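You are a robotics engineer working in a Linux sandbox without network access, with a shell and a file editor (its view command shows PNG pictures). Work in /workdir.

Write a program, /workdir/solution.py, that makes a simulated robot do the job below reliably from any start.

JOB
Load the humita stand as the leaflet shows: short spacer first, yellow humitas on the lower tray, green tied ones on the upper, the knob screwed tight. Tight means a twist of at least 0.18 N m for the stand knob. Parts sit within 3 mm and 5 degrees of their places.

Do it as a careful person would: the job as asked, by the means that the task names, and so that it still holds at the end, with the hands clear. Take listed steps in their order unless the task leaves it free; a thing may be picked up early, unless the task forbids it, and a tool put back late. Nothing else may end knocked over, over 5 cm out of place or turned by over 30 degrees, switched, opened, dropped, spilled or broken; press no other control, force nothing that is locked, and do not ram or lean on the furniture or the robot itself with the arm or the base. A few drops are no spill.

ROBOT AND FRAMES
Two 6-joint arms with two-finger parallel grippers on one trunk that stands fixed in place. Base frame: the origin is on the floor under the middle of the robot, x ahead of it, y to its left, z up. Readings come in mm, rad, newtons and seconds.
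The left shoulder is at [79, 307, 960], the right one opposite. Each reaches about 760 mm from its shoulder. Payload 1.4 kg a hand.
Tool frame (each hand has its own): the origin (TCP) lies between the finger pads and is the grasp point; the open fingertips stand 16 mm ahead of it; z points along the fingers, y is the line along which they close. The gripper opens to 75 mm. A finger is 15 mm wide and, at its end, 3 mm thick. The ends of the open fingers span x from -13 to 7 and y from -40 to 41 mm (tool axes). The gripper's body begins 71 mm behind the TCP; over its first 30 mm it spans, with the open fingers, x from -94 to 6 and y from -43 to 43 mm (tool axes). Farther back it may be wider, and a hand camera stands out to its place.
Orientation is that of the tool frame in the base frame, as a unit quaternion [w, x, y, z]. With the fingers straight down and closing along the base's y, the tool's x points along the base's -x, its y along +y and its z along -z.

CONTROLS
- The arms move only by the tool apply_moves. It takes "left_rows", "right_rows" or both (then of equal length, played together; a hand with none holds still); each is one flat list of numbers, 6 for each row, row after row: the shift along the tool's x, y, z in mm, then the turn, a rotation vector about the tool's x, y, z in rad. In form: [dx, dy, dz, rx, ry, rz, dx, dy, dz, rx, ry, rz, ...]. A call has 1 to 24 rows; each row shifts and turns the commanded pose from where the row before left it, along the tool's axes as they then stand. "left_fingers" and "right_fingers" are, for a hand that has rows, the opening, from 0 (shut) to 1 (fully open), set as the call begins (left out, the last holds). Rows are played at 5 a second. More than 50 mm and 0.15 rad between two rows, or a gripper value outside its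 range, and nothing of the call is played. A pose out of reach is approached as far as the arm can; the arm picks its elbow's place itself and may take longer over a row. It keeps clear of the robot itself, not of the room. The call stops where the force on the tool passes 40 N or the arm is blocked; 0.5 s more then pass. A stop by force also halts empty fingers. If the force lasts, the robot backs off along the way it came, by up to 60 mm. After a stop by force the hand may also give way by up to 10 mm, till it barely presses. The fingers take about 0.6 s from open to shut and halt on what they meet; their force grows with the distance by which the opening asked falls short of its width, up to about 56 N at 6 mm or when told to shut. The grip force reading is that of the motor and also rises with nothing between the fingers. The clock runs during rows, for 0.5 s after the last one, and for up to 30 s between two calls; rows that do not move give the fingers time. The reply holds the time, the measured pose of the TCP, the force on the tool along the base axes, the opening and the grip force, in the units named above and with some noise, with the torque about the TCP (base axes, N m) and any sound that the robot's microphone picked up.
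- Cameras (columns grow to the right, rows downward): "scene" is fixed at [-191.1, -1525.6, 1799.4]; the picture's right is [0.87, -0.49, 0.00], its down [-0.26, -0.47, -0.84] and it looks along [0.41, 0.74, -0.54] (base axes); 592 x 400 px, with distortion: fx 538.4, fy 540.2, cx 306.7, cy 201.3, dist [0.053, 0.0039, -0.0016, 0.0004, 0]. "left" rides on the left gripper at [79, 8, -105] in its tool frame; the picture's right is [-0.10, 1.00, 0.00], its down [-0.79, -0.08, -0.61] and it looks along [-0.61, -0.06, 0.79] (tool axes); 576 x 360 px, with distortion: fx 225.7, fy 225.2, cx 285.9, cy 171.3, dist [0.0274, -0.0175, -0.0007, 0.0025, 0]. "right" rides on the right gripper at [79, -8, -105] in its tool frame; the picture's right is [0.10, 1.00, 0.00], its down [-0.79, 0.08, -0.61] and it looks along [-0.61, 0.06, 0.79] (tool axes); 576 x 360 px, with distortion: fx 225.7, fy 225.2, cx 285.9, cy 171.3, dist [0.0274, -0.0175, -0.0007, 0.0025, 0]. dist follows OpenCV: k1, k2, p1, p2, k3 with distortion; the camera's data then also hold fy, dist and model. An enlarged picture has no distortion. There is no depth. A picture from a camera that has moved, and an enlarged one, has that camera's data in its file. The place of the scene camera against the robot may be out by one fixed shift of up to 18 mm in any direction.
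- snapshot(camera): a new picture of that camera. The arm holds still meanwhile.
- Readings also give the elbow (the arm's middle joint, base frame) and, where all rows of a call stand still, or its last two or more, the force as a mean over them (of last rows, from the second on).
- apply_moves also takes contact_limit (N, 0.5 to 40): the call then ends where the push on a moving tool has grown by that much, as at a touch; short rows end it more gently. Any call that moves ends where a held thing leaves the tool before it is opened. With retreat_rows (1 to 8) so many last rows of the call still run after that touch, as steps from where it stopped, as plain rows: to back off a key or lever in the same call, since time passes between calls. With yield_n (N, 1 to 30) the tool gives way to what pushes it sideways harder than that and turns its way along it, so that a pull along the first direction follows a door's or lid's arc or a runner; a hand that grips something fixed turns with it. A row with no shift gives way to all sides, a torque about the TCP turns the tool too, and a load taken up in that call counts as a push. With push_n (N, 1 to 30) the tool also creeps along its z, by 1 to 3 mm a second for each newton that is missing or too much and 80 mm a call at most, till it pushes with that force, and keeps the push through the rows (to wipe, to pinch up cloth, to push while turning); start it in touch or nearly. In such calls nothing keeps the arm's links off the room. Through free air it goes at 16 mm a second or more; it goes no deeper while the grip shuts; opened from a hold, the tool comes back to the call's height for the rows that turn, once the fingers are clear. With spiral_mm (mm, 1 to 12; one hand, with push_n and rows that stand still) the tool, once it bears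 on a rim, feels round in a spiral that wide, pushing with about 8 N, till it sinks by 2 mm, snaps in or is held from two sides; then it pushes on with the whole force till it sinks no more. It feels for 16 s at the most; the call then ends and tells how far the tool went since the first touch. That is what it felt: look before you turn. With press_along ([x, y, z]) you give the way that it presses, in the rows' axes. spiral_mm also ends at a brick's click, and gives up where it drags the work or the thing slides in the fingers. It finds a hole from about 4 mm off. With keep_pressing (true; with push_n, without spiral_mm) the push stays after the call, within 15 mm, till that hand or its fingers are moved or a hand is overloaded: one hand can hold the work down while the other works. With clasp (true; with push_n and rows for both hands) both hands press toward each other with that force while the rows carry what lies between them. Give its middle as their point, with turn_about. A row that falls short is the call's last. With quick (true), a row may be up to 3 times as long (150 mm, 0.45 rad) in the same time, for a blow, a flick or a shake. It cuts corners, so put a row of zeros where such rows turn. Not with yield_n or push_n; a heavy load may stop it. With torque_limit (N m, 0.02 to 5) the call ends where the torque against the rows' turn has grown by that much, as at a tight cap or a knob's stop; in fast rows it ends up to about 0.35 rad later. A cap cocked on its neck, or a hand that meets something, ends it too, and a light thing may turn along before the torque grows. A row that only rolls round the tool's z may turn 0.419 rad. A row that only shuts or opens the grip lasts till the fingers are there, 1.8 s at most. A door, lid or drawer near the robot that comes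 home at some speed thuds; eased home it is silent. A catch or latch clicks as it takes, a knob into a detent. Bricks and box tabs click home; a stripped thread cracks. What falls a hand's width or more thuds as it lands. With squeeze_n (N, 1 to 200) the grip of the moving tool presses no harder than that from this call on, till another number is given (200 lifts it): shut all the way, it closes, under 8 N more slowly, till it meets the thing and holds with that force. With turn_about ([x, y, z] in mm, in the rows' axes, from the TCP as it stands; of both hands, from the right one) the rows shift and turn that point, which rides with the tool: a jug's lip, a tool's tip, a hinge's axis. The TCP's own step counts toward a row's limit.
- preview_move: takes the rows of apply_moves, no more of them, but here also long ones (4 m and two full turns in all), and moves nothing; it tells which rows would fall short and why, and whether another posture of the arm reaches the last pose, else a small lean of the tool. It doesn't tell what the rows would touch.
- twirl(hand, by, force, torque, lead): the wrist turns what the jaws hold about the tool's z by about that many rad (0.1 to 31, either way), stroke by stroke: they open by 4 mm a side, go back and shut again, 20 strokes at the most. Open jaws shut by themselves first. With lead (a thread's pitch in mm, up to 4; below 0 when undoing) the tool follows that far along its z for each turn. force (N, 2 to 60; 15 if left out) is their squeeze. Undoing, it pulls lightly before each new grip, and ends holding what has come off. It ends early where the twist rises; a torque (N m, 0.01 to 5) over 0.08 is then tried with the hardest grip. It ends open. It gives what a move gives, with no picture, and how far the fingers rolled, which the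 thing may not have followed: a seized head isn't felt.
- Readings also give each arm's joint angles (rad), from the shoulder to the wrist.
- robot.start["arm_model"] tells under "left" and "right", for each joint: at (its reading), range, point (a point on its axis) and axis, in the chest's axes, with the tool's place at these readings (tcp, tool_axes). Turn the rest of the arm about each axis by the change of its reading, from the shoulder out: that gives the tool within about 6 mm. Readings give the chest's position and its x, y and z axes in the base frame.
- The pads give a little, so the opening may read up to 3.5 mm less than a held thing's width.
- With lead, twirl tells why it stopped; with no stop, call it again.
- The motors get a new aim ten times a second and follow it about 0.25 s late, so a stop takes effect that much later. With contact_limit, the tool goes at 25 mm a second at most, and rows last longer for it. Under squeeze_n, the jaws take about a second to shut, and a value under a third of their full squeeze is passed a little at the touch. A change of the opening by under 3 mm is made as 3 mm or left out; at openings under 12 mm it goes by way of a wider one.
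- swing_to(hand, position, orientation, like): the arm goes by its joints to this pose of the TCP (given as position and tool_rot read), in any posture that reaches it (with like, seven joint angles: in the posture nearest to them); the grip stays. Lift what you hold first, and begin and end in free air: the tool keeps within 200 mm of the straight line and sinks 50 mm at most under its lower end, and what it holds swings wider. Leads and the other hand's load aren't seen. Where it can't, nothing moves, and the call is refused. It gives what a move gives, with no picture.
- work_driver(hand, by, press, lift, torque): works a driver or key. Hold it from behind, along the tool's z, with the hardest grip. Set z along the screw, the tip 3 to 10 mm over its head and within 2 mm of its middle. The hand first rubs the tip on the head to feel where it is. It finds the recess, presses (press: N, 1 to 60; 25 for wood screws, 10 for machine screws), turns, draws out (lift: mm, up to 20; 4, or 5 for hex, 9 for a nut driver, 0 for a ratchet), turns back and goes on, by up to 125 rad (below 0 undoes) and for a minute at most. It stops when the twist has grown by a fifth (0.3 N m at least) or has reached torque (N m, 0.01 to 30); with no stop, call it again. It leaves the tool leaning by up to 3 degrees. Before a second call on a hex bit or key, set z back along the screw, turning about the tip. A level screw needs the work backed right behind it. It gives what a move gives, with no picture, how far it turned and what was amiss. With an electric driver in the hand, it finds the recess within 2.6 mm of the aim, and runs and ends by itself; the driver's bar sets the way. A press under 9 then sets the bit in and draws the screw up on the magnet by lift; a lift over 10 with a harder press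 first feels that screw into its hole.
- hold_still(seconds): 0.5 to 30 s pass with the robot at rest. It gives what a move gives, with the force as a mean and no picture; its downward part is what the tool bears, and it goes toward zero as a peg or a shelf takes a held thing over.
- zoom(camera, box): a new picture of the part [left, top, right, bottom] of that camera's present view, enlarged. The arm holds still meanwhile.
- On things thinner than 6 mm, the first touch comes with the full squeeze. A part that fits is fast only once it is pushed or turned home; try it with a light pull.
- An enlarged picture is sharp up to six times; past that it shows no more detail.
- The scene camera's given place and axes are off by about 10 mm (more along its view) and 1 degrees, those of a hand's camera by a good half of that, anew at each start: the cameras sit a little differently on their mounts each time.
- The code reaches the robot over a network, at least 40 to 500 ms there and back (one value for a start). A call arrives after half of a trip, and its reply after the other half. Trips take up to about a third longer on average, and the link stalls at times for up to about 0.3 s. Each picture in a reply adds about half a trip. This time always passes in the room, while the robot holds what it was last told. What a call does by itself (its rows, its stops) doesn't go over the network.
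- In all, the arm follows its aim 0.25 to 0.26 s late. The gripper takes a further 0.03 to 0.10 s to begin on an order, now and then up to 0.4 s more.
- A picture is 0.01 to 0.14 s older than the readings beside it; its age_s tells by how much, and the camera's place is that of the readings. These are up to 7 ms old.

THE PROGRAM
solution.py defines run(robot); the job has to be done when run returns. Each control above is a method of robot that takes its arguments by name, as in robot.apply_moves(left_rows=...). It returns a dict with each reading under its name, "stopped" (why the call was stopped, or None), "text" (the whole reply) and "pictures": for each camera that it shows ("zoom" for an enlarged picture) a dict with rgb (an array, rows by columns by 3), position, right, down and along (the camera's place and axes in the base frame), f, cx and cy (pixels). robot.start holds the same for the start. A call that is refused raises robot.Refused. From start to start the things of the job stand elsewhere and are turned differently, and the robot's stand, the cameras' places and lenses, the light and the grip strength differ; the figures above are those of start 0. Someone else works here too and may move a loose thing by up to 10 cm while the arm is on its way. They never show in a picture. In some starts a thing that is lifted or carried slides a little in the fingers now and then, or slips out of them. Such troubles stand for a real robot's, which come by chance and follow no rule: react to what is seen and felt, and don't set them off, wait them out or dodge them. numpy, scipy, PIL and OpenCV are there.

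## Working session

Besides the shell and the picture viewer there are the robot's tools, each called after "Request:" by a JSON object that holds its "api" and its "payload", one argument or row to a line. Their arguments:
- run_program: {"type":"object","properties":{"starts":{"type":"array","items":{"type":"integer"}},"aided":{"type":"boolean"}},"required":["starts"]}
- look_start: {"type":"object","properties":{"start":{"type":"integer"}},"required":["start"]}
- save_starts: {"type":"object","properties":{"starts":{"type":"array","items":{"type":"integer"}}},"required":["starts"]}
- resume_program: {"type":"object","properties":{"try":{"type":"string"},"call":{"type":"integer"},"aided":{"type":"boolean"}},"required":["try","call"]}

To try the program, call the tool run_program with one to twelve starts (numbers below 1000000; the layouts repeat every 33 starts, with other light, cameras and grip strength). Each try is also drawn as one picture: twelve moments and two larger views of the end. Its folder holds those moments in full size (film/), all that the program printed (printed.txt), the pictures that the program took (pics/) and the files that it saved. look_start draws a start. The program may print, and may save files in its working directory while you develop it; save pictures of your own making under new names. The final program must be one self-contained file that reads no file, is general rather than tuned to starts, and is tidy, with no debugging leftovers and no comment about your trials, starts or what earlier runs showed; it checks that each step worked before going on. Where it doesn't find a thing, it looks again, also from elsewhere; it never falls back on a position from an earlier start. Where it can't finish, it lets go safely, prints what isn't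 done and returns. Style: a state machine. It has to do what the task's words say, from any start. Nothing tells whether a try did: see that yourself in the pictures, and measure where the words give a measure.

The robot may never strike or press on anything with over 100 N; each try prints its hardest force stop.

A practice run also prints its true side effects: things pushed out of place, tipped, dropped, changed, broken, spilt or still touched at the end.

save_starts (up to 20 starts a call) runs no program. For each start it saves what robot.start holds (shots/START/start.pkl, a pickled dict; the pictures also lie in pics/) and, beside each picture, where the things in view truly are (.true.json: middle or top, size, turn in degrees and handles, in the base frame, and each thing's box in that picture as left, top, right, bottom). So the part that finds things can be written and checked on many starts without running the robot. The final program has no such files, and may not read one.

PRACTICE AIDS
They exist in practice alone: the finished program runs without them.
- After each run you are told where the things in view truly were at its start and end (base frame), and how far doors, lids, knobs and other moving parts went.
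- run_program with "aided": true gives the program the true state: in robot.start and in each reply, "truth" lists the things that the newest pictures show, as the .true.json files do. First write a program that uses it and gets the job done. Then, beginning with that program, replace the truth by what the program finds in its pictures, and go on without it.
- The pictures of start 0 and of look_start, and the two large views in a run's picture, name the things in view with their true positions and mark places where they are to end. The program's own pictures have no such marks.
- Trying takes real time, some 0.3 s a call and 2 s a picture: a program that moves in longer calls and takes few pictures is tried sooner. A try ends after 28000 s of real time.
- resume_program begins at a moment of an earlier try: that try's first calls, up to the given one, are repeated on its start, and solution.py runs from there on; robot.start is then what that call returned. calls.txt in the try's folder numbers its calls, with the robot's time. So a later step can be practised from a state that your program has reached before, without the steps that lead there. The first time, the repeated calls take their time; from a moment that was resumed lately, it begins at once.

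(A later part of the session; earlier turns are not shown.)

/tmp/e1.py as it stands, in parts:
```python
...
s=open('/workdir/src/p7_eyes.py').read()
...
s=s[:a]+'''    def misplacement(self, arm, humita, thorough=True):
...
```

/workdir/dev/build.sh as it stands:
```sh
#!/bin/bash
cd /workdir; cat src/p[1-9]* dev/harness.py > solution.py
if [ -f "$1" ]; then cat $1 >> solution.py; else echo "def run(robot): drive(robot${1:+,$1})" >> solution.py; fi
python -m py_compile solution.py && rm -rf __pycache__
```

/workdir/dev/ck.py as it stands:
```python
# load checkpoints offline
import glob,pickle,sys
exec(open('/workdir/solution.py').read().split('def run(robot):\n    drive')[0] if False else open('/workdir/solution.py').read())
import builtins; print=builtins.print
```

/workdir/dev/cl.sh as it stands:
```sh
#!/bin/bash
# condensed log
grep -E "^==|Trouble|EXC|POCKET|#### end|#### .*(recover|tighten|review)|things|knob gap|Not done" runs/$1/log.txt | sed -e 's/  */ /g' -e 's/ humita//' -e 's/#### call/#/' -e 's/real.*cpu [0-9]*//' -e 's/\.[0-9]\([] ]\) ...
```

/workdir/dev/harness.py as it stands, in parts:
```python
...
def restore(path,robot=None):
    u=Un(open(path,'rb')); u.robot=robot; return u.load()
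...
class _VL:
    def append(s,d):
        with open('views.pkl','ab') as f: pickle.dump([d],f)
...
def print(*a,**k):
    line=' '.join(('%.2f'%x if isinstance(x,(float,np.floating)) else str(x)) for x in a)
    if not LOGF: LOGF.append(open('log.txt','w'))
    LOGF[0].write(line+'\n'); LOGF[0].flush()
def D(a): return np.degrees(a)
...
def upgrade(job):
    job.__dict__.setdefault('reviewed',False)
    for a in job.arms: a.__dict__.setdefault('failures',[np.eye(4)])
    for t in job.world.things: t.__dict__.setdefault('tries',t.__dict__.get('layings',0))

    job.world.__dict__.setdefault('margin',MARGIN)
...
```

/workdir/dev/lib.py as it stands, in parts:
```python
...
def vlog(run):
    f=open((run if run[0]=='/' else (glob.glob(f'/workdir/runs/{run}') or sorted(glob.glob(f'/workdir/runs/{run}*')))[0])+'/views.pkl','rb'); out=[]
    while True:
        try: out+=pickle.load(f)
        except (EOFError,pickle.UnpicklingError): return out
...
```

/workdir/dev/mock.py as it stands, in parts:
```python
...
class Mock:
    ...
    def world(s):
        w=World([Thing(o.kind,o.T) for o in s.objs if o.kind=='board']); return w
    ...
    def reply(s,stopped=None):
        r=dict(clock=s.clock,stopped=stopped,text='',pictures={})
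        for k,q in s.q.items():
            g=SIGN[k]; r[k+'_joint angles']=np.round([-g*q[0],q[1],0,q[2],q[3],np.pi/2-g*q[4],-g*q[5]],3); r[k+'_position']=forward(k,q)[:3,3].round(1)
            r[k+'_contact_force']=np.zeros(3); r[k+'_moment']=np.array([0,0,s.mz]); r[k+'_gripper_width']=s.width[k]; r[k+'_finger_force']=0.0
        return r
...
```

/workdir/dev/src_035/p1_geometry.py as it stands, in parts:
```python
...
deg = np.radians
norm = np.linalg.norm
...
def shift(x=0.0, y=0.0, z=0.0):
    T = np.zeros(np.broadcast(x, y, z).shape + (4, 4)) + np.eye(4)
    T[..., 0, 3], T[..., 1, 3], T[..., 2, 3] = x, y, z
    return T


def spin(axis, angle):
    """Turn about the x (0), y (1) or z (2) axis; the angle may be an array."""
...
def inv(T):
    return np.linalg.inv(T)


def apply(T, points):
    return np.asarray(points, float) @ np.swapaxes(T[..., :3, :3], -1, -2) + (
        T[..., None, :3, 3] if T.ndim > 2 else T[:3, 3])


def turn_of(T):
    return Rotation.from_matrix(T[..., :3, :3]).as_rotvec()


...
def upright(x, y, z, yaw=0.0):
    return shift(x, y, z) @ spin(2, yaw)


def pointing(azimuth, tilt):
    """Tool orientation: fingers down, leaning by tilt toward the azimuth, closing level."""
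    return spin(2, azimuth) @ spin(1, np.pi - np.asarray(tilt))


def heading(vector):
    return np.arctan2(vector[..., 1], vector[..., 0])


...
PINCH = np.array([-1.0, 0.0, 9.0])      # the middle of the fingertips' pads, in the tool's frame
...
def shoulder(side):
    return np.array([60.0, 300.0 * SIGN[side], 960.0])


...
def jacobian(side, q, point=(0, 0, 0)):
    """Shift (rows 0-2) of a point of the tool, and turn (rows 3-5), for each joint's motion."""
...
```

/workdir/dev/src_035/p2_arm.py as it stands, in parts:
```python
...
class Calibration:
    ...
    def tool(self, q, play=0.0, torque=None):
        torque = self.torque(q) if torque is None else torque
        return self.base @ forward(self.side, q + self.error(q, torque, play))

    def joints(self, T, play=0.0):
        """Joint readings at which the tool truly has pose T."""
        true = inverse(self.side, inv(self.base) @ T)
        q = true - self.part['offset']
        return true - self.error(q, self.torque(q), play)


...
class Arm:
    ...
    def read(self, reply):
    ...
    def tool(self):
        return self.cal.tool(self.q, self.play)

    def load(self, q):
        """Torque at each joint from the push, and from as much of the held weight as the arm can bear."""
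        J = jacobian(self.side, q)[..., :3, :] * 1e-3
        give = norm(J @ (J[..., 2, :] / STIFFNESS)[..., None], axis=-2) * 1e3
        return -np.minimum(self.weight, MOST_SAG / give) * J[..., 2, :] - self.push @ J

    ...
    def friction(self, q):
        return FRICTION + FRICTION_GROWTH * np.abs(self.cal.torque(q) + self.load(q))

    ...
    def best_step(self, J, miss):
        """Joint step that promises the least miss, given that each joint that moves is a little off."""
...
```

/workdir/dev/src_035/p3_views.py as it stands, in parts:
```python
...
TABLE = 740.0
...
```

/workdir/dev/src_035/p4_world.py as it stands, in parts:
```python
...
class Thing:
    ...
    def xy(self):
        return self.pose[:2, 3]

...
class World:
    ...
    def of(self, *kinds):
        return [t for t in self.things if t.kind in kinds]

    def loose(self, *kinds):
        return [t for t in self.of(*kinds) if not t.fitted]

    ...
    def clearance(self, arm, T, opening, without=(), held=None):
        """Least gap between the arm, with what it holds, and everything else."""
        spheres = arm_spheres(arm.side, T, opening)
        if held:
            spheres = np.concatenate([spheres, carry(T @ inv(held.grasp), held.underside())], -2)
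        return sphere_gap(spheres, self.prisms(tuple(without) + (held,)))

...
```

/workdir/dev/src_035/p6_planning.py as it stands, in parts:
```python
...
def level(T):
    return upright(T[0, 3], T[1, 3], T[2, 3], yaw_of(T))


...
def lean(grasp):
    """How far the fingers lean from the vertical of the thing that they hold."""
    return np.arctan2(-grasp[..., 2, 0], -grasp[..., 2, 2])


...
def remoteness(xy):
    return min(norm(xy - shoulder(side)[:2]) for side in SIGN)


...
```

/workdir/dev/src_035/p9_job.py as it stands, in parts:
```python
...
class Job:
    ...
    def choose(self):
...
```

```bash
cd /workdir && cat src/p1* | sed -n 1,155p | grep -n "Q_M\|COMMAND\|PINCH" ; cat > dev/a81.py <<'EOF'
exec(open('/workdir/dev/ck.py').read())
np.set_printoptions(precision=3)
d=restore('runs/035_start120/ck_0462.pkl'); job=JOB=d['job']; w=job.world
job.choose(); t=job.transfer; arm=t.arm; T=level(t.thing.pose)@t.grasp
print(arm.side,T[:3,3],arm.cal.joints(T),D(lean(t.grasp)))
d=restore('runs/035_start120/ck_0475.pkl'); job=JOB=d['job']; arm=job.cell.active
print(arm.q,arm.command,arm.tool[:3,3],arm.force,arm.moment,arm.anchored,arm.width); print(arm.reply['text'])
print(arm.friction(arm.q)*1000, arm.lag*1000)
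print('clear',job.world.clearance(arm,T[None],53,[h for h in job.world.loose('green humita')]))
scale = 1 / np.array([1.5,1.5,1.2,*[deg(1.5)]*3]); now=arm.tool
miss = np.r_[apply(T, PINCH) - apply(now, PINCH), turn_of(T @ inv(now))] * scale
print(miss, arm.best_step(jacobian(arm.side, arm.q, PINCH) * scale[:, None], miss)*1000)
EOF
python dev/a81.py
```

```text
101:PINCH = np.array([-1.0, 0.0, 9.0])      # the middle of the fingertips' pads, in the tool's frame
102:Q_MIN = np.array([-2.0, -1.2, 0.55, -1.5, -1.45, -2.02])
103:Q_MAX = np.array([2.0, 1.95, 2.8, 1.49, 1.45, 2.0])
104:COMMAND_MIN, COMMAND_MAX = Q_MIN - (0, 0, 0.22, 0.03, 0.05, 0.03), Q_MAX + (0, 0.05, 0.1, 0.03, 0.05, 0.04)
153:    return np.minimum(q - Q_MIN, Q_MAX - q).min(-1)
left [566.714  41.604 872.281] [-0.283  0.981  0.971  0.696  0.87   0.963] 54.99999999999999
[-0.276  1.029  0.915  0.771  0.883  1.011] [-0.272  1.042  0.911  0.766  0.896  1.016] [563.161  44.323 860.808] [-12.8   0.9  -1.3] [ 0.05 -0.03  0.07] True 64.4
clock: 932.1
left_position: [571.4, 46.3, 863.2]
left_tool_rot: [0.329, 0.602, 0.653, -0.321]
left_contact_force: [-12.8, 0.9, -1.3]
left_moment: [0.05, -0.03, 0.07]
left_gripper_width: 64.4
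left_finger_force: 0.0
left_joint angles: [0.276, 1.03, 0.0, 0.916, 0.771, 0.688, -1.011]
left_elbow: [296.9, 233.1, 1095.9]
right_position: [245.7, -458.1, 1003.7]
right_tool_rot: [0.114, 0.344, 0.931, -0.042]
right_contact_force: [0.5, -1.2, 1.2]
right_moment: [0.05, 0.01, 0.05]
right_gripper_width: 37.7
right_finger_force: 0.1
right_joint angles: [-0.705, -0.161, 0.0, 1.864, 1.194, 1.571, 0.002]
right_elbow: [43.1, -286.0, 1221.1]
left joints allow a turn about the tool's z of: [1.047, -0.873]
chest position: [0.1, 0.1, 960.0]
chest axes: [[1.0, 0.0, 0.0], [0.0, 1.0, 0.0], [0.0, 0.0, 1.0]]
[ 5.5   28.247 16.256 14.18  14.206 10.5  ] [ 3.57  16.391 -1.449 -5.772 13.281  5.417]
clear [4.312]
[ 2.592 -1.834  9.639 -0.391 -1.048  1.042] [  0.      0.    -36.783  14.154   7.812 -16.489]
```

```bash
cd /workdir; grep -H "not in the hand" runs/0[23]*/log.txt | sed 's/runs\///; s/\/log.txt:Trouble: the//' ; echo; grep -h "^Trouble" runs/03[0-9]*/log.txt | sed 's/yellow\|green/X/' | cut -c1-70 | sort | uniq -c | sort -rn | head -30; ls runs | awk -F_ '{a[$1]=a[$1]" "substr($2,6)} END{for(k in a) print k,a[k]}' | sort | tail -12
```

```text
026_start12 tray is not in the hand
026_start22 yellow humita is not in the hand
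027_start14 tray is not in the hand
028_start0 green humita is not in the hand
028_start0 green humita is not in the hand
028_start11 yellow humita is not in the hand
028_start11 yellow humita is not in the hand
028_start11 yellow humita is not in the hand
028_start16 green humita is not in the hand
028_start16 green humita is not in the hand
028_start16 green humita is not in the hand
028_start16 green humita is not in the hand
028_start16 green humita is not in the hand
028_start16 green humita is not in the hand
028_start16 green humita is not in the hand
028_start18 green humita is not in the hand
028_start2 yellow humita is not in the hand
028_start5 green humita is not in the hand
028_start6 yellow humita is not in the hand
029_start19 yellow humita is not in the hand
029_start25 yellow humita is not in the hand
029_start27 green humita is not in the hand
029_start31 yellow humita is not in the hand
029_start31 yellow humita is not in the hand
034_start71 yellow humita is not in the hand
034_start72 tray is not in the hand
034_start72 yellow humita is not in the hand
034_start72 yellow humita is not in the hand
034_start73 green humita is not in the hand
034_start74 yellow humita is not in the hand
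034_start74 tray is not in the hand
034_start90 green humita is not in the hand
034_start90 green humita is not in the hand
034_start90 knob is not in the hand
035_start120 yellow humita is not in the hand

     14 Trouble: no way to move the long spacer
     13 Trouble: no way to move the knob
     13 Trouble: no way to move the X humita
      8 Trouble: the X humita is not in the hand
      6 Trouble: a pose is out of reach
      3 Trouble: the short spacer sticks on the rod
      2 Trouble: the tray is not in the hand
      2 Trouble: the knob is not on its seat
      2 Trouble: the hand does not get to the X humita
      1 Trouble: the short spacer is not where it was
      1 Trouble: the right arm was stopped: stopped in row 9 (right hand): the
      1 Trouble: the right arm was stopped: stopped in row 8 (right hand): the
      1 Trouble: the right arm was stopped: stopped in row 6 (right hand): the
      1 Trouble: the right arm was stopped: stopped in row 10 (right hand): th
      1 Trouble: the long spacer is not where it was
      1 Trouble: the knob is not in the hand
      1 Trouble: the hand does not get to the knob
      1 Trouble: the hand does not get to the foot
      1 Trouble: the foot is not where it was
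      1 Trouble: the X humita is not where it was
      1 Trouble: no free way for the right arm
023  22
024  22
025  22
026  1 12 22 3
027  0 11 14 15 16 17 18 2 5 6 8 9
028  0 11 14 15 16 17 18 2 5 6 8 9
029  19 20 21 23 25 26 27 28 29 30 31 4
030  20
031  4
032  4
034  66 67 68 69 70 71 72 73 74 79 81 90
035  116 117 118 119 120 121
```

```bash
cd /workdir && cat src/p5*
```

```text
# ---------------------------------------------------------------- colours and outlines

def ramp(x, zero, one):
    return np.clip((x - zero) / (one - zero), 0, 1)


def log_colours(rgb):
    """Red and blue against green, and the green itself, as logarithms."""
    red, green, blue = np.moveaxis(np.log(cv2.GaussianBlur(rgb.astype('f4'), (0, 0), 0.7) + 4), -1, 0)
    return np.dstack([red - green, blue - green, green])


def table_colour(views):
    """Log colours of the table's teal top, which all other colours are measured against."""
    c = np.vstack([log_colours(v.rgb)[::3, ::3].reshape(-1, 3) for v in views])
    tealness = c[:, 1] - c[:, 0]
    return np.median(c[(tealness > 0.7 * np.percentile(tealness, 90)) & (c[:, 2] > 3.6)], 0)


def hand_mask(view):
    """Where the picture shows the hand itself, or something else that is known to bar the view."""
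    body = np.c_[tuple(grid((-94, 8), (-47, 47), (-92, -58)))]
    hand = [apply(view.tool, p) for p in (finger_points(view.width, 1), finger_points(view.width, -1), body)]
    mask = np.zeros(view.rgb.shape[:2], 'u1')
    for points in hand + view.screens:
        points = points[view.depth(points) > 5]
        if len(points):
            cv2.fillConvexPoly(mask, cv2.convexHull(view.project(points).astype('i4')), 1)
    return cv2.distanceTransform(1 - mask, cv2.DIST_L2, 3) < 0.024 * view.f


def layer(view, name):
    """How much each pixel looks like one material, 0 to 1; not a number where the hand is in the way."""
    if not view.layers:
        red, blue, light = np.moveaxis(log_colours(view.rgb) - view.arm.table_colour, -1, 0)
        hue = red + 0.3 * blue
        yellow = ramp(blue, -0.27, -0.43) * ramp(hue, 0.17, 0.26) * ramp(hue, 0.44, 0.37)
        green = ramp(blue, -0.17, -0.35) * ramp(hue, 0.27, 0.19)
        string = ramp(blue, -0.17, -0.28) * ramp(hue, 0.38, 0.32) * ramp(blue, -0.46, -0.38)
        wood = ramp(blue, -0.2, -0.32) * ramp(hue, 0.37, 0.44)
        plain = ramp(red + 0.5 * np.maximum(0, -0.8 - light), 0.12, 0.28)
        dark = plain * ramp(light, -0.3, -0.65) * ramp(blue, -0.35, -0.2)
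        steel = plain * (1 - dark) * (1 - np.maximum(np.maximum(yellow, green), 0.6 * wood))
        layers = {'yellow humita': yellow, 'green humita': np.maximum(green, string), 'wood': wood,
                  'bare': (1 - plain) * ramp(blue, -0.3, -0.14), 'steel': steel, 'dark': dark,
                  'black': (dark + plain * ramp(blue, -0.3, -0.15)) / 2}
        layers['covered'] = 1 - layers['bare']
        hand = hand_mask(view)
        view.layers = {key: np.where(hand, 255, image * 254 + 0.5).astype('u1') for key, image in layers.items()}
    return cv2.LUT(view.layers[name], np.r_[np.linspace(0, 1, 255), np.nan].astype('f4'))


def sample(view, image, points):
    uv = view.project(points).astype('f4')
    return cv2.remap(image, uv[..., 0], uv[..., 1], cv2.INTER_LINEAR, borderValue=np.nan)


def outline(view, cloud, count=70):
    """Points along the silhouette of a convex cloud, with outward normals across the line of sight."""
    uv = view.project(cloud)
    first = cv2.convexHull(uv.astype('f4'), returnPoints=False)[:, 0]
    second = np.roll(first, -1)
    length = norm(uv[second] - uv[first], axis=1)
    ends = np.cumsum(length)
    marks = (np.arange(count) + 0.5) / count * ends[-1]
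    k = np.searchsorted(ends, marks)
    edge = cloud[second[k]] - cloud[first[k]]
    points = cloud[second[k]] - edge * ((ends[k] - marks) / length[k])[:, None]
    normals = np.cross(edge, points - view.eye)
    normals *= np.sign(((points - cloud.mean(0)) * normals).sum(1, keepdims=True))
    return points, normals / (norm(normals, axis=1, keepdims=True) + 1e-9)


def find_edges(view, image, points, normals, reach):
    """Along each normal: where the image falls most steeply, and by how much (not a number if unseen)."""
    half = max(0.5, 1.3 * view.depth(points).mean() / view.f, reach / 8)
    along = np.arange(-reach - half, reach + half * 1.01, half / 3)
    profile = sample(view, image, points[:, None] + along[:, None] * normals[:, None])
    fall, along = profile[:, :-6] - profile[:, 6:], along[3:-3]
    seen = np.isfinite(fall[:, np.abs(along) < min(reach, 2.5) + half / 3]).all(1) & ~(profile > 0.7).all(1)
    fall = np.nan_to_num(fall)
    best = (fall * np.exp(-0.5 * (along / reach) ** 2)).argmax(1)
    share = np.maximum(fall, 0) ** 2 * (np.abs(along - along[best, None]) < 1.4 * half) + 1e-9
    return (share * along).sum(1) / share.sum(1), np.where(seen, fall[np.arange(len(best)), best], np.nan)


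def fit_outline(views, parts, T, spread, reach=6.0, barriers=(), slack=0.35):
    """Move a model till its outlines lie on the pictures' edges.

    parts: (cloud in the model's frame, layer, +1 if that layer lies inside the outline, else -1).
    spread: how far the pose may be off, along and about the model's axes.
    barriers: prisms that may stand before the model.
    Returns the pose, the share of the visible outline that an edge bears out, and the visible share."""
    start, x, spread = T, np.zeros(6), np.array(spread, float)
    for reach in np.maximum(reach * np.array([1, 0.8, 0.5, 0.3, 0.2, 0.2]), 3 * slack):
        rows, offsets, falls, doubts = [], [], [], []
        for view, (cloud, name, sign) in itertools.product(views, parts):
            points, normals = outline(view, apply(T, cloud))
            offset, fall = find_edges(view, layer(view, name), points, sign * normals, reach)
            local = normals @ T[:3, :3] * sign
            rows.append(np.c_[local, np.cross(apply(inv(T), points), local)])
            offsets.append(offset)
            falls.append(np.where(hidden(view.eye, points, barriers), np.nan, fall))
            doubts.append(np.hypot(slack, 0.002 * view.depth(points)))
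        A, b, fall, doubt = (np.concatenate(v) for v in (rows, offsets, falls, doubts))
        strength, step = ramp(np.nan_to_num(fall), 0.12, 0.4), np.zeros(6)
        for width in reach * np.array([1, 0.6, 0.4, 0.3]):
            w = strength / (1 + ((b - A @ step) / np.maximum(width, 1.5 * doubt)) ** 2) ** 2 / doubt ** 2 / 6
            step = np.linalg.solve(A.T @ (A * w[:, None]) + np.diag(spread ** -2), A.T @ (w * b) - x / spread ** 2)
        x += step
        T = start @ pose(x[:3], x[3:])
    seen = np.isfinite(fall)
    good = (strength > 0.3) & (np.abs(b - A @ step) < 2.5 * doubt)
    return T, good.sum() / max(seen.sum(), 1), seen.mean()


def slab(*levels):
    """Cloud of rounded rectangles, each given by half length, half width, corner radius and height."""
    a = deg(np.arange(0, 91, 22.5))
    return np.array([(sx * (l - r + r * np.cos(t)), sy * (w - r + r * np.sin(t)), z)
                     for l, w, r, z in levels for sx in (1, -1) for sy in (1, -1) for t in a])


# What each kind of thing shows to a camera.
HUMITA_SHAPE = slab((42.2, 13.5, 8, 0), (44.9, 17.1, 6.4, 1.5), (45, 19.9, 6.1, 4), (44.4, 22, 9, 8),
                    (43.4, 21, 5.5, 13), (40.8, 21.2, 12.6, 18), (35.8, 18.4, 13.7, 22), (16.7, 3.7, 3.7, 25))
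OUTLINES = {'foot': [(ring(69.8, 9.5, 96), 'covered', 1)],
            'tray': [(ring(118, 8, 96), 'covered', 1)],
            'board': [(slab((160, 52.5, 1, 0), (160, 52.5, 1, 6)), 'wood', 1)],
            'knob': [(np.vstack([ring(17.6, 17), ring(17.6, 30), ring(15, 33)]), 'black', 1),
                     (np.vstack([ring(10.7, 0), ring(10.7, 17)]), 'black', 1)],
            'short spacer': [(ring(12.2, 22), 'steel', 1), (ring(7.6, 22), 'steel', -1)],
            'long spacer': [(ring(12.2, 36), 'steel', 1), (ring(7.6, 36), 'steel', -1)],
            'yellow humita': [(HUMITA_SHAPE, 'yellow humita', 1)],
            'green humita': [(HUMITA_SHAPE, 'green humita', 1)]}
# Seen from above at a height: bands of distance from the footprint's edge, their layer and their weight.
LOOKS = {'foot': (9, [(-70, -4, 'covered', 1), (5, 18, 'covered', -1), (-70, -4, 'wood', -0.3)]),
         'tray': (5, [(-119, -6, 'steel', 1), (6, 24, 'steel', -0.5), (6, 24, 'covered', -0.5)]),
         'board': (6, [(-14, -2, 'wood', 1.4), (3, 14, 'wood', -1.4)]),
         'knob': (26, [(-18, -3, 'dark', 1), (8, 16, 'dark', -1)]),
         'short spacer': (22, [(-4, 0, 'steel', 1.3), (-12, -6, 'steel', -0.5), (3, 10, 'steel', -0.9)]),
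         'long spacer': (36, [(-4, 0, 'steel', 1.3), (-12, -6, 'steel', -0.5), (3, 10, 'steel', -0.9)]),
         'yellow humita': (15, [(-22, -3, 'yellow humita', 1), (5, 12, 'yellow humita', -0.8)]),
         'green humita': (15, [(-22, -3, 'green humita', 1), (5, 12, 'green humita', -0.8)])}
# What the likeness from above and the borne-out share of the outline come to at least, where it differs from most.
LEAST_MERIT = {'board': 0.7, 'foot': 1.0, 'knob': 1.2}


class TopView:
    """Several pictures merged into maps of a part of the table, or of a tray's floor."""

    def __init__(self, views, low, high, cell=2.0, floor=TABLE):
        self.views, self.cell, self.floor, self.maps, self.fits = views, cell, floor, {}, {}
        self.xs, self.ys = np.arange(low[0], high[0], cell), np.arange(low[1], high[1], cell)
        self.points = np.stack(np.meshgrid(self.xs, self.ys), -1).astype('f4')

    def map(self, name, height):
        if (name, height) not in self.maps:
            points = np.dstack([self.points, np.full(self.points.shape[:2], self.floor + height, 'f4')])
            total, weights = 0, 1e-4
            for view in self.views:
                values = sample(view, layer(view, name), points)
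                weight = np.isfinite(values) * view.sharpness(points) ** 2
                total, weights = total + np.nan_to_num(values) * weight, weights + weight
            self.maps[name, height] = (total / weights).astype('f4')
        return self.maps[name, height]

    def likeness(self, kind):
        """For each cell: how much it looks like the middle of such a thing, and at which yaw."""
        if kind not in self.fits:
            (a, b, r, _), (height, bands) = SHAPES[kind][0], LOOKS[kind]
            cells = int((np.hypot(a, b) + r + 24) / self.cell)
            offsets = np.stack(np.meshgrid(*[np.arange(-cells, cells + 1) * self.cell] * 2), -1)
            best, yaws = np.zeros((2,) + self.points.shape[:2], 'f4')
            for yaw in deg(np.arange(70, 111, 2) if kind == 'board' else np.arange(0, 180, 10) if a else [0]):
                away = side_gaps(offsets, [(0, 0, yaw, a, b, r)])
                kernels = {}
                for inner, outer, name, weight in bands:
                    band = (away >= inner) & (away <= outer)
                    kernels[name] = kernels.get(name, 0) + weight * band / band.sum()
                score = sum(cv2.filter2D(self.map(name, height), -1, kernel, borderType=cv2.BORDER_CONSTANT)
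                            for name, kernel in kernels.items())
                yaws[score > best], best = yaw, np.maximum(score, best)
            self.fits[kind] = best, yaws
        return self.fits[kind]

    def candidates(self, kind, allowed, count):
        """Likely places of such a thing, the best first: (x, y, yaw, likeness)."""
        score, yaw = self.likeness(kind)
        score, places = score * allowed, []
        while len(places) < count and score.max() > 0.2:
            at = np.unravel_index(score.argmax(), score.shape)
            places.append(tuple(map(float, (*self.points[at], yaw[at], score[at]))))
            score = score * (side_gaps(self.points, [places[-1][:3] + SHAPES[kind][0]]) > 6)
        return places

    def is_free(self, xy):
        """Whether the bare table or a board shows at a place."""
        near = norm(self.points - xy, axis=-1) < 12
        return not near.any() or (self.map('bare', 0) + self.map('wood', 6))[near].mean() > 0.4

    def table_outline(self):
        """Corners of the table top, as far as it is seen."""
        bare = cv2.morphologyEx((self.map('bare', 0) > 0.8).astype('u1'), cv2.MORPH_OPEN, np.ones((7, 7)))
        _, labels, stats, _ = cv2.connectedComponentsWithStats(bare)
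        largest = 1 + stats[1:, cv2.CC_STAT_AREA].argmax()
        return cv2.approxPolyDP(cv2.convexHull(self.points[labels == largest]), 5, True)[:, 0].astype(float)


def best_views(views, thing, count):
    """The pictures that show a thing most sharply."""
    points = apply(thing.pose, thing.rim(min(thing.height, 25)))[None]
    merits = [np.isfinite(sample(v, layer(v, 'bare'), points)).mean() ** 3 * v.sharpness(points).mean()
              for v in views]
    return [views[k] for k in np.argsort(merits)[::-1][:count] if merits[k] > 0.25 * max(merits)]


def measure(world, views, kind, T, reach=7.0):
    """Pose of a thing that rests on something near pose T, and how well the pictures bear it out."""
    for reach in (reach, 3.0):
        z, tipped = world.support(kind, T)
        T = upright(*T[:2, 3], z, yaw_of(T))
        spread = [10, 10, 1.2 if tipped else 0.5, 0.15 if tipped else 0.01, 0.06 if tipped else 0.01,
                  0.3 if SHAPES[kind][0][0] else 1e-4]
        T, borne_out, visible = fit_outline(views, OUTLINES[kind], T, spread, reach, world.barriers(T))
    return T, borne_out * min(1, visible / 0.3)


def find_things(world, top, kind, lenience=0.0):
    """Things of one kind that the world doesn't hold yet, as many as may be left."""
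    count, least = COUNTS[kind] - len(world.of(kind)), LEAST_MERIT.get(kind, 1.42) - lenience
    solid = [t.prisms()[0] for t in world.things if t.kind != 'board' and t.pose[2, 3] > top.floor - 3]
    allowed = side_gaps(top.points, solid + BODY_PRISMS) > 8
    if top.floor == TABLE:
        allowed &= world.inside_table(top.points) > 0
    else:
        allowed &= norm(top.points - world.top_tray().xy, axis=-1) < 112
    likely, found = [], []
    for x, y, yaw, likeness in top.candidates(kind, allowed, count + 3) if count else ():
        guess = upright(x, y, top.floor, yaw)
        views = best_views(top.views, Thing(kind, guess), 4)
        if views and likeness + 1 > least:
            T, borne_out = measure(world, views, kind, guess)
            likely.append((likeness + borne_out, Thing(kind, T)))
    beside = [t for t in world.of(*SMALL) if abs(t.pose[2, 3] - top.floor) < 12]
    for merit, thing in sorted(likely, key=lambda entry: -entry[0]):
        inner = apply(thing.pose, np.vstack([thing.rim(grow=-6), thing.rim() / 2]))
        if merit > least and side_gaps(inner, [t.prisms()[0] for t in beside + found]).min() > 0:
            found.append(thing)
    return found[:count]


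# ---------------------------------------------------------------- the rod, and the spacers on it

ROD_SQUARE = 128.0


def rod_edges(eye, lowest):
    """Edges of the rod above a height that show from an eye in the foot's frame, as pairs of ends."""
    bearing = heading(eye)
    edges = [apply(spin(2, bearing), [(0, y, max(131, lowest + 2)), (0, y, 144)]) for y in (-4, 4)]
    tip, collar = ring(3, ROD_TOP, 16), apply(spin(2, bearing - np.pi / 2), ring(4, 144, 16)[1:8])
    edges += list(zip(tip, np.roll(tip, 1, 0))) + list(zip(collar, collar[1:]))
    for face in spin(2, np.arange(4) * np.pi / 2) if lowest < ROD_SQUARE else ():
        x, y, z = apply(inv(face), eye)
        lines = [[(5, 5, ROD_SQUARE), (5, 5, lowest)], [(5, 5, ROD_SQUARE), (4, 4, 130)]] if max(x, y) > 5 else []
        if 2 * x + z - ROD_SQUARE > 0.2 * norm([x, y]):
            lines += [[(5, -5, ROD_SQUARE), (5, 5, ROD_SQUARE)], [(4, -4, 130), (4, 4, 130)]]
        edges += [apply(face, line) for line in lines]
    return np.array(edges)


def spacer_edges(eye, height):
    """Edges of a spacer that show from an eye in its frame: its flanks and both rims of its top."""
    edges = [[(0, y, 2), (0, y, height)] for y in (-12, 12)]
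    for rim in (ring(12, height, 24), ring(7.5, height, 24)):
        edges += [(a, b) for a, b in zip(rim, np.roll(rim, 1, 0)) if a[0] > 0 or min(abs(a[1]), abs(b[1])) > 5]
    return apply(spin(2, heading(eye)), edges)


def match_edges(views, T, edges, yaws=np.zeros(1), reach=4.0):
    """Pose of a small model near T, trying the given changes of yaw, and how clearly its edges showed.

    edges(eye) gives the model's edges as pairs of ends, for an eye in the model's frame."""
    model = edges(apply(inv(T), views[0].eye))
    cell, half, middle = 0.125, 36.0, apply(T, (0, 0, (model[..., 2].min() + model[..., 2].max()) / 2))
    axis, span = np.arange(-half, half, cell), int(reach / cell)
    scores, planes = [], []
    for view in views:
        plane = shift(*middle - view.eye) @ view.camera
        image = view.flatten(np.log(view.rgb.astype('f4') + 10), plane, axis, axis, (np.nan,) * 3)
        dx, dy = (cv2.Sobel(cv2.GaussianBlur(image, (0, 0), 1.4), cv2.CV_32F, *order) for order in ((1, 0), (0, 1)))
        maps = []
        for a in np.arange(12) * np.pi / 12:
            across = norm(dy * np.cos(a) - dx * np.sin(a), axis=2) - norm(dx * np.cos(a) + dy * np.sin(a), axis=2)
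            maps.append(np.nan_to_num(across / (np.abs(across) + 0.3)))
        votes = np.zeros((len(yaws), 2 * span + 1, 2 * span + 1), 'f4')
        for k, F in enumerate(T @ spin(2, yaws)):
            ends = view.project(apply(F, edges(apply(inv(F), view.eye)))) - view.project(middle)
            for a, b in np.clip(ends * view.depth(middle) / view.f, reach + 1 - half, half - reach - 1):
                count = int(norm(b - a) / 0.6) + 1
                edge = maps[int(round(heading(b - a) / np.pi * 12)) % 12]
                for x, y in np.round((a + np.outer(np.arange(count) + 0.5, b - a) / count + half) / cell).astype(int):
                    votes[k] += (edge[y - span:y + span + 1, x - span:x + span + 1] - 0.1) * norm(b - a) / count
        scores.append(votes)
        planes.append(plane)
    total = sum(votes.max((1, 2)) for votes in scores)
    best = total.argmax()
    rows, offsets = [UP / 0.4, (0.1, 0, 0), (0, 0.1, 0)], [0, 0, 0]
    for votes, plane, view in zip(scores, planes, views):
        y, x = np.unravel_index(votes[best].argmax(), votes[best].shape)
        ray = (middle - view.eye) / view.depth(middle)
        for k, offset in enumerate(((x - span) * cell, (y - span) * cell)):
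            rows.append((plane[:3, k] - plane[:3, 2] * (ray @ plane[:3, k])) / 0.3)
            offsets.append(offset / 0.3)
    near = np.maximum(total - 0.9 * total[best], 0) * (np.abs(wrap(yaws - yaws[best], np.pi / 2)) < deg(8)) + 1e-9
    yaw = yaws[best] + np.average(wrap(yaws - yaws[best], np.pi / 2), weights=near)
    move = np.linalg.lstsq(np.array(rows), offsets, rcond=None)[0]
    return shift(*move) @ T @ spin(2, yaw), total[best] / len(views) / norm(np.diff(model, axis=1), axis=2).sum()
```

```bash
cd /workdir && du -sh runs; df -h . | tail -1; cat > dev/a82.py <<'EOF'
exec(open('/workdir/dev/lib.py').read())
import collections
for run in sorted(glob.glob('/workdir/runs/02[6-9]*')+glob.glob('/workdir/runs/034*')):
    try: V=vlog(run.split('/')[-1])
    except Exception as e: continue
    c=collections.OrderedDict()
    for d in V:
        for t in d['truth'] or []:
            if (t.get('tilt') or 0)>20: c.setdefault((t['name'],t['tilt']//10*10),[]).append(d['n'])
    if c: print(run[-12:],{k:(v[0],v[-1]) for k,v in c.items()})
EOF
time python dev/a82.py
```

```text
15G	runs
/dev/vda        252G   17G   65G  21% /
/028_start14 {('cheese humita', 40): (562, 587)}
s/028_start5 {('sweet humita', 170): (733, 978), ('sweet humita', 30): (977, 978), ('sweet humita', 160): (993, 1147), ('sweet humita', 50): (993, 1147)}
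s/028_start9 {('sweet humita', 30): (1118, 1302), ('sweet humita', 80): (1285, 1302)}
/034_start71 {('stand knob', 140): (799, 1273)}
/034_start90 {('stand knob', 120): (1692, 1745), ('stand knob', 130): (1753, 1756)}
real	0m3.341s
user	0m2.148s
sys	0m0.949s
```

```bash
cd /workdir && dev/cl.sh 034_start79 200 | head -30; ls runs/034_start79/ | head -40; grep -h -A3 "== sweep" runs/0[23]*/log.txt | cut -c1-200 | head -40; grep -l "== sweep" runs/0[23]*/log.txt; sed -n 60,155p src/p1*
```

```text
 things bo(508,127) bo(518,-413) tr(737,109) tr(725,-499) fo(730,-225) ye(483,-41) ye(505,111) ye(522,304) ye(513,188) gr(519,-294) gr(521,-558) gr(515,-451) gr(517,-372) kn(581,-176) lo(792,-114) sh(
== aside yellow left tilt 25 cost 1 from [482 -40 743] to [485. 390. 740.] yaw -165
Trouble: the yellow is not where it was
# 105 t=199  recover
 things bo(511,152) bo(518,-413) tr(736,110) tr(725,-499) fo(730,-224) ye(521,305) ye(505,111) ye(512,188) ye(501,-139) gr(519,-295) gr(521,-558) gr(517,-373) gr(515,-451) kn(582,-175) lo(792,-114) sh
== aside yellow right tilt 30 cost 1 from [ 501. -139 739] to [ 635. -330. 740.] yaw -15
== aside knob right tilt 25 cost 1 from [ 581 -175 740. ] to [ 455. -630. 740.] yaw -60
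== foot right tilt 55 cost 0 from [ 729 -224 739] to [490. -96. 740.] yaw -17
== short spacer right tilt 50 cost 0 from [695 -95 739] to [487 -95 754. ] yaw -3
== tray left tilt 55 cost 2 from [736 109 740] to [488 -96. 776. ] yaw -18
== yellow right tilt 30 cost 0 from [ 634 -330 739] to [ 558. -119 779. ] yaw 71
 POCKET [-0 0] -0.22 share 0.28
== yellow left tilt 25 cost 0 from [521. 304 745] to [511 -25. 779. ] yaw -18
 POCKET [-0 0] -1.92 share 0.38
== yellow left tilt 40 cost 0 from [504 111 745] to [ 465 -167 780] yaw 162
 POCKET [-0 0] -1.61 share 0.35
== yellow left tilt 20 cost 0 from [512 187 745] to [417 -73 779] yaw 72
 POCKET [-2. -1] 0.45 share 0.73
== yellow right tilt 10 cost 0 from [416 -70 779. ] to [417 -73 779] yaw 72
 POCKET [ 0. -1] 0.85 share 0.48
# 394 t=721  review
 POCKET [ 0 -0. ] -1.28 share 0.26
 POCKET [-0 0] 0.42 share 0.27
 POCKET [ 0 -1] 0.99 share 0.51
 POCKET [-0 -0. ] -0.15 share 0.23
Trouble: no way to move the long spacer
# 417 t=759  recover
 things bo(511,152) bo(518,-413) tr*(487,-95) fo*(487,-95) ye*(510,-24) ye*(464,-166) ye*(415,-72) ye*(558,-119) sh*(487,-95) tr(724,-499) gr(519,-294) gr(521,-558) gr(517,-372) gr(515,-451) kn(453,-6
Trouble: no way to move the long spacer
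# 452 t=809  recover
calls.txt
ck_0000.pkl
ck_0076.pkl
ck_0101.pkl
ck_0105.pkl
ck_0107.pkl
ck_0132.pkl
ck_0141.pkl
ck_0150.pkl
ck_0160.pkl
ck_0170.pkl
ck_0183.pkl
ck_0195.pkl
ck_0209.pkl
ck_0228.pkl
ck_0244.pkl
ck_0259.pkl
ck_0269.pkl
ck_0287.pkl
ck_0298.pkl
ck_0314.pkl
ck_0324.pkl
ck_0339.pkl
ck_0349.pkl
ck_0365.pkl
ck_0379.pkl
ck_0394.pkl
ck_0409.pkl
ck_0417.pkl
ck_0419.pkl
ck_0452.pkl
ck_0454.pkl
ck_0488.pkl
ck_0490.pkl
ck_0524.pkl
ck_0526.pkl
ck_0560.pkl
ck_0562.pkl
ck_0596.pkl
ck_0598.pkl
== sweep knob left [770.4  84.7] to [700.5 -40.2] 25
  meas 299 [ 6.7 -5.4  0.1] [-0.1  0.  -0. ] 0.70
  anchor moved 301 [ 1.6 -0.7  3.2] dt 1.20
#### call 306 t=646 real 1100 cpu 54 survey
--
== sweep knob left [782.1 148.9] to [741.1 284.4] 25
  meas 371 [ 1.5 -2.6 -0.3] [ 0.  -0.1  0. ] 0.55
#### call 378 t=795 real 1311 cpu 61 survey
  tray 405 [-0.8  0.2 -0.6] [-0.  -0.   0.2] 187 z 35.6 tilt 0.1
--
== sweep knob left [775.4 268.4] to [713.9 166.9] 21
  meas 414 [ 2.2  0.5 -0.2] [ 0.1 -0.1  0. ] 0.88
#### call 421 t=883 real 1433 cpu 66 survey
  tray 448 [0.2 0.2 0.2] [0.1 0.  0. ] 151 z 35.1 tilt 0.2
runs/034_start70/log.txt
def yaw_of(T):
    return np.arctan2(T[..., 1, 0] - T[..., 0, 1], T[..., 0, 0] + T[..., 1, 1])


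def tilt_of(T):
    return np.arccos(np.clip(T[..., 2, 2], -1, 1))


def upright(x, y, z, yaw=0.0):
    return shift(x, y, z) @ spin(2, yaw)


def pointing(azimuth, tilt):
    """Tool orientation: fingers down, leaning by tilt toward the azimuth, closing level."""
    return spin(2, azimuth) @ spin(1, np.pi - np.asarray(tilt))


def heading(vector):
    return np.arctan2(vector[..., 1], vector[..., 0])


def wrap(angle, period=2 * np.pi):
    return (angle + period / 2) % period - period / 2


def ring(radius, z=0.0, count=48):
    a = np.arange(count) * 2 * np.pi / count
    return np.c_[radius * np.cos(a), radius * np.sin(a), np.full(count, z)]


def grid(*axes):
    """All combinations of the axes' values, as one flat array for each axis."""
    return [g.ravel() for g in np.meshgrid(*axes, indexing='ij')]


# ---------------------------------------------------------------- kinematics
# Joints: azimuth, shoulder, elbow, wrist pitch, wrist yaw, roll; the same signs on both arms.

SIGN = {'left': 1, 'right': -1}
UPPER, FORE, WRIST, ELBOW_BEND = 264.0, 252.25, 74.0, 0.24
WRIST_IN_TOOL = np.array([-44.04, 0.0, -166.3])
PINCH = np.array([-1.0, 0.0, 9.0])      # the middle of the fingertips' pads, in the tool's frame
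Q_MIN = np.array([-2.0, -1.2, 0.55, -1.5, -1.45, -2.02])
Q_MAX = np.array([2.0, 1.95, 2.8, 1.49, 1.45, 2.0])
COMMAND_MIN, COMMAND_MAX = Q_MIN - (0, 0, 0.22, 0.03, 0.05, 0.03), Q_MAX + (0, 0.05, 0.1, 0.03, 0.05, 0.04)


def shoulder(side):
    return np.array([60.0, 300.0 * SIGN[side], 960.0])


def chain(side, q):
    """Frames of the six joints and of the tool."""
    q = np.moveaxis(np.asarray(q, float), -1, 0)
    frames = [shift(*shoulder(side)) @ spin(2, q[0])]
    frames.append(frames[-1] @ shift(x=20) @ spin(1, q[1]))
    frames.append(frames[-1] @ shift(z=UPPER) @ spin(1, q[2] - ELBOW_BEND))
    frames.append(frames[-1] @ shift(z=FORE) @ spin(1, q[3] + ELBOW_BEND))
    frames.append(frames[-1] @ shift(z=WRIST) @ spin(0, q[4]))
    frames.append(frames[-1] @ spin(2, q[5]))
    return frames + [frames[-1] @ shift(*-WRIST_IN_TOOL)]


def forward(side, q):
    return chain(side, q)[-1]


def inverse(side, T):
    """Joints for a tool pose; a pose beyond reach gives an elbow angle below its range."""
    w = T[..., :3, 3] + T[..., :3, :3] @ WRIST_IN_TOOL - shoulder(side)
    azimuth = np.arctan2(w[..., 1], w[..., 0])
    M = spin(2, -azimuth) @ T
    pitch = np.arctan2(M[..., 0, 2], M[..., 2, 2]) % (2 * np.pi)
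    r = np.hypot(w[..., 0], w[..., 1]) - 20 - WRIST * np.sin(pitch)
    z = w[..., 2] - WRIST * np.cos(pitch)
    c = (r * r + z * z - UPPER ** 2 - FORE ** 2) / (2 * UPPER * FORE)
    bend = np.arccos(np.clip(c, -1, 0.995))
    lift = np.arctan2(r, z) - np.arctan2(FORE * np.sin(bend), UPPER + FORE * np.cos(bend))
    return np.stack([azimuth, lift, bend + ELBOW_BEND - c * (c > 0.995), pitch - lift - bend - ELBOW_BEND,
                     -np.arcsin(np.clip(M[..., 1, 2], -1, 1)), np.arctan2(M[..., 1, 0], M[..., 1, 1])], -1)


def jacobian(side, q, point=(0, 0, 0)):
    """Shift (rows 0-2) of a point of the tool, and turn (rows 3-5), for each joint's motion."""
    frames = chain(side, q)
    tip = frames[-1][..., :3, :3] @ np.array(point, float) + frames[-1][..., :3, 3]
    axes = [F[..., :3, k] for F, k in zip(frames, (2, 1, 1, 1, 0, 2))]
    return np.stack([np.concatenate([np.cross(a, tip - F[..., :3, 3]), a], -1)
                     for F, a in zip(frames, axes)], -1)


def joint_room(q):
    """Least distance of the joints from the ends of their ranges."""
    return np.minimum(q - Q_MIN, Q_MAX - q).min(-1)
```

```bash
cd /workdir && cat > dev/a83.py <<'EOF'
exec(open('/workdir/dev/ck.py').read())
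import json
for ck in('0076','0417'):
    d=restore('runs/034_start79/ck_%s.pkl'%ck); job=JOB=d['job']; upgrade(job); w=job.world
    t=w.of('long spacer')[0]
    print(ck,[(x.kind[:2],x.xy.round().tolist()) for x in w.things if norm(x.xy-t.xy)<330],remoteness(t.xy),w.back)
    for arm in job.arms:
      for sense,tilt,roll in itertools.product((1,-1),(64,70,76,82),(55,75,90)):
        hand = shift(y=-12 * sense, z=10) @ pointing(0, deg(tilt)) @ spin(2, sense * deg(roll)) @ shift(-7, 38.5 * sense, -16)
        turns=deg(np.array([0,5,10,15.]))
        frames = upright(*t.xy, TABLE, heading(t.xy - shoulder(arm.side)[:2]) + sense * turns)
        poses = frames @ shift(x=np.minimum(1.5 + 23 * turns, 9)) @ hand
        if arm.side=='right': print(arm.side,sense,tilt,roll,np.round(arm.cal.joints(poses)[:,2],2).tolist(),w.clearance(arm,poses,75,[t]).round().tolist())
    break
EOF
python dev/a83.py; python - <<'EOF'
import json,glob,numpy as np
for d in sorted(glob.glob('/workdir/shots/*'),key=lambda p:int(p.split('/')[-1])):
    seen={}
    for f in glob.glob(d+'/pics/*.true.json'):
        for t in json.load(open(f))['things']: seen[t['name'],tuple(t['centre'])]=t
    r=[(round(min(np.hypot(c[0]-60,c[1]-s*300) for s in(1,-1))),n) for n,c in seen if 'spacer' in n or 'knob' in n]
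    if r and max(r)[0]>680: print(d[-3:],max(r))
EOF
```

```text
0076 [('tr', [739.0, 109.0]), ('fo', [731.0, -226.0]), ('ye', [485.0, -42.0]), ('gr', [521.0, -295.0]), ('kn', [583.0, -177.0]), ('lo', [794.0, -115.0]), ('sh', [698.0, -97.0])] 757.1583877782284 857.9678865950048
right 1 64 55 [-0.92, -0.97, -1.04, -1.11] [9.0, 9.0, 6.0, -3.0]
right 1 64 75 [-0.91, -0.97, -1.05, -1.14] [-4.0, -4.0, -11.0, -23.0]
right 1 64 90 [-0.88, -0.96, -1.05, -1.15] [-10.0, -16.0, -21.0, -30.0]
right 1 70 55 [-0.81, -0.86, -0.92, -0.99] [2.0, 7.0, 7.0, -2.0]
right 1 70 75 [-0.8, -0.87, -0.95, -1.04] [-10.0, -5.0, -13.0, -18.0]
right 1 70 90 [-0.79, -0.87, -0.96, -1.06] [-13.0, -16.0, -25.0, -26.0]
right 1 76 55 [-0.73, -0.78, -0.84, -0.91] [-5.0, -0.0, 0.0, -2.0]
right 1 76 75 [-0.73, -0.8, -0.88, -0.97] [-16.0, -4.0, -13.0, -22.0]
right 1 76 90 [-0.74, -0.81, -0.9, -1.0] [-13.0, -12.0, -24.0, -33.0]
right 1 82 55 [-0.68, -0.73, -0.79, -0.86] [-12.0, -12.0, -12.0, -12.0]
right 1 82 75 [-0.7, -0.76, -0.84, -0.93] [-19.0, -8.0, -12.0, -23.0]
right 1 82 90 [-0.72, -0.79, -0.88, -0.98] [-13.0, -12.0, -21.0, -33.0]
right -1 64 55 [-0.92, -0.97, -1.03, -1.11] [9.0, 9.0, 9.0, 9.0]
right -1 64 75 [-0.9, -0.97, -1.05, -1.14] [-0.0, 8.0, 8.0, 8.0]
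right -1 64 90 [-0.88, -0.96, -1.05, -1.15] [-2.0, 8.0, 8.0, 8.0]
right -1 70 55 [-0.81, -0.86, -0.92, -0.99] [8.0, 7.0, 8.0, 8.0]
right -1 70 75 [-0.8, -0.87, -0.95, -1.03] [7.0, 8.0, 8.0, 8.0]
right -1 70 90 [-0.79, -0.87, -0.96, -1.05] [5.0, 8.0, 8.0, 8.0]
right -1 76 55 [-0.73, -0.78, -0.84, -0.91] [5.0, 5.0, 5.0, 5.0]
right -1 76 75 [-0.73, -0.8, -0.87, -0.96] [7.0, 7.0, 7.0, 7.0]
right -1 76 90 [-0.74, -0.81, -0.9, -1.0] [4.0, 4.0, 4.0, 5.0]
right -1 82 55 [-0.68, -0.73, -0.79, -0.86] [-9.0, -9.0, -9.0, -8.0]
right -1 82 75 [-0.7, -0.76, -0.84, -0.93] [-1.0, -2.0, -2.0, -2.0]
right -1 82 90 [-0.71, -0.79, -0.88, -0.97] [-5.0, -5.0, -5.0, -4.0]
s/4 (738, 'stand knob')
/13 (752, 'long spacer')
/24 (696, 'long spacer')
/31 (687, 'long spacer')
/37 (738, 'stand knob')
/46 (752, 'long spacer')
```

```bash
cd /workdir && dev/build.sh && tail -2 solution.py && rm -f runs/02[0-7]*/views.pkl runs/02[0-7]*/ck_*.pkl
```

```text
    return r
def run(robot): drive(robot)
```

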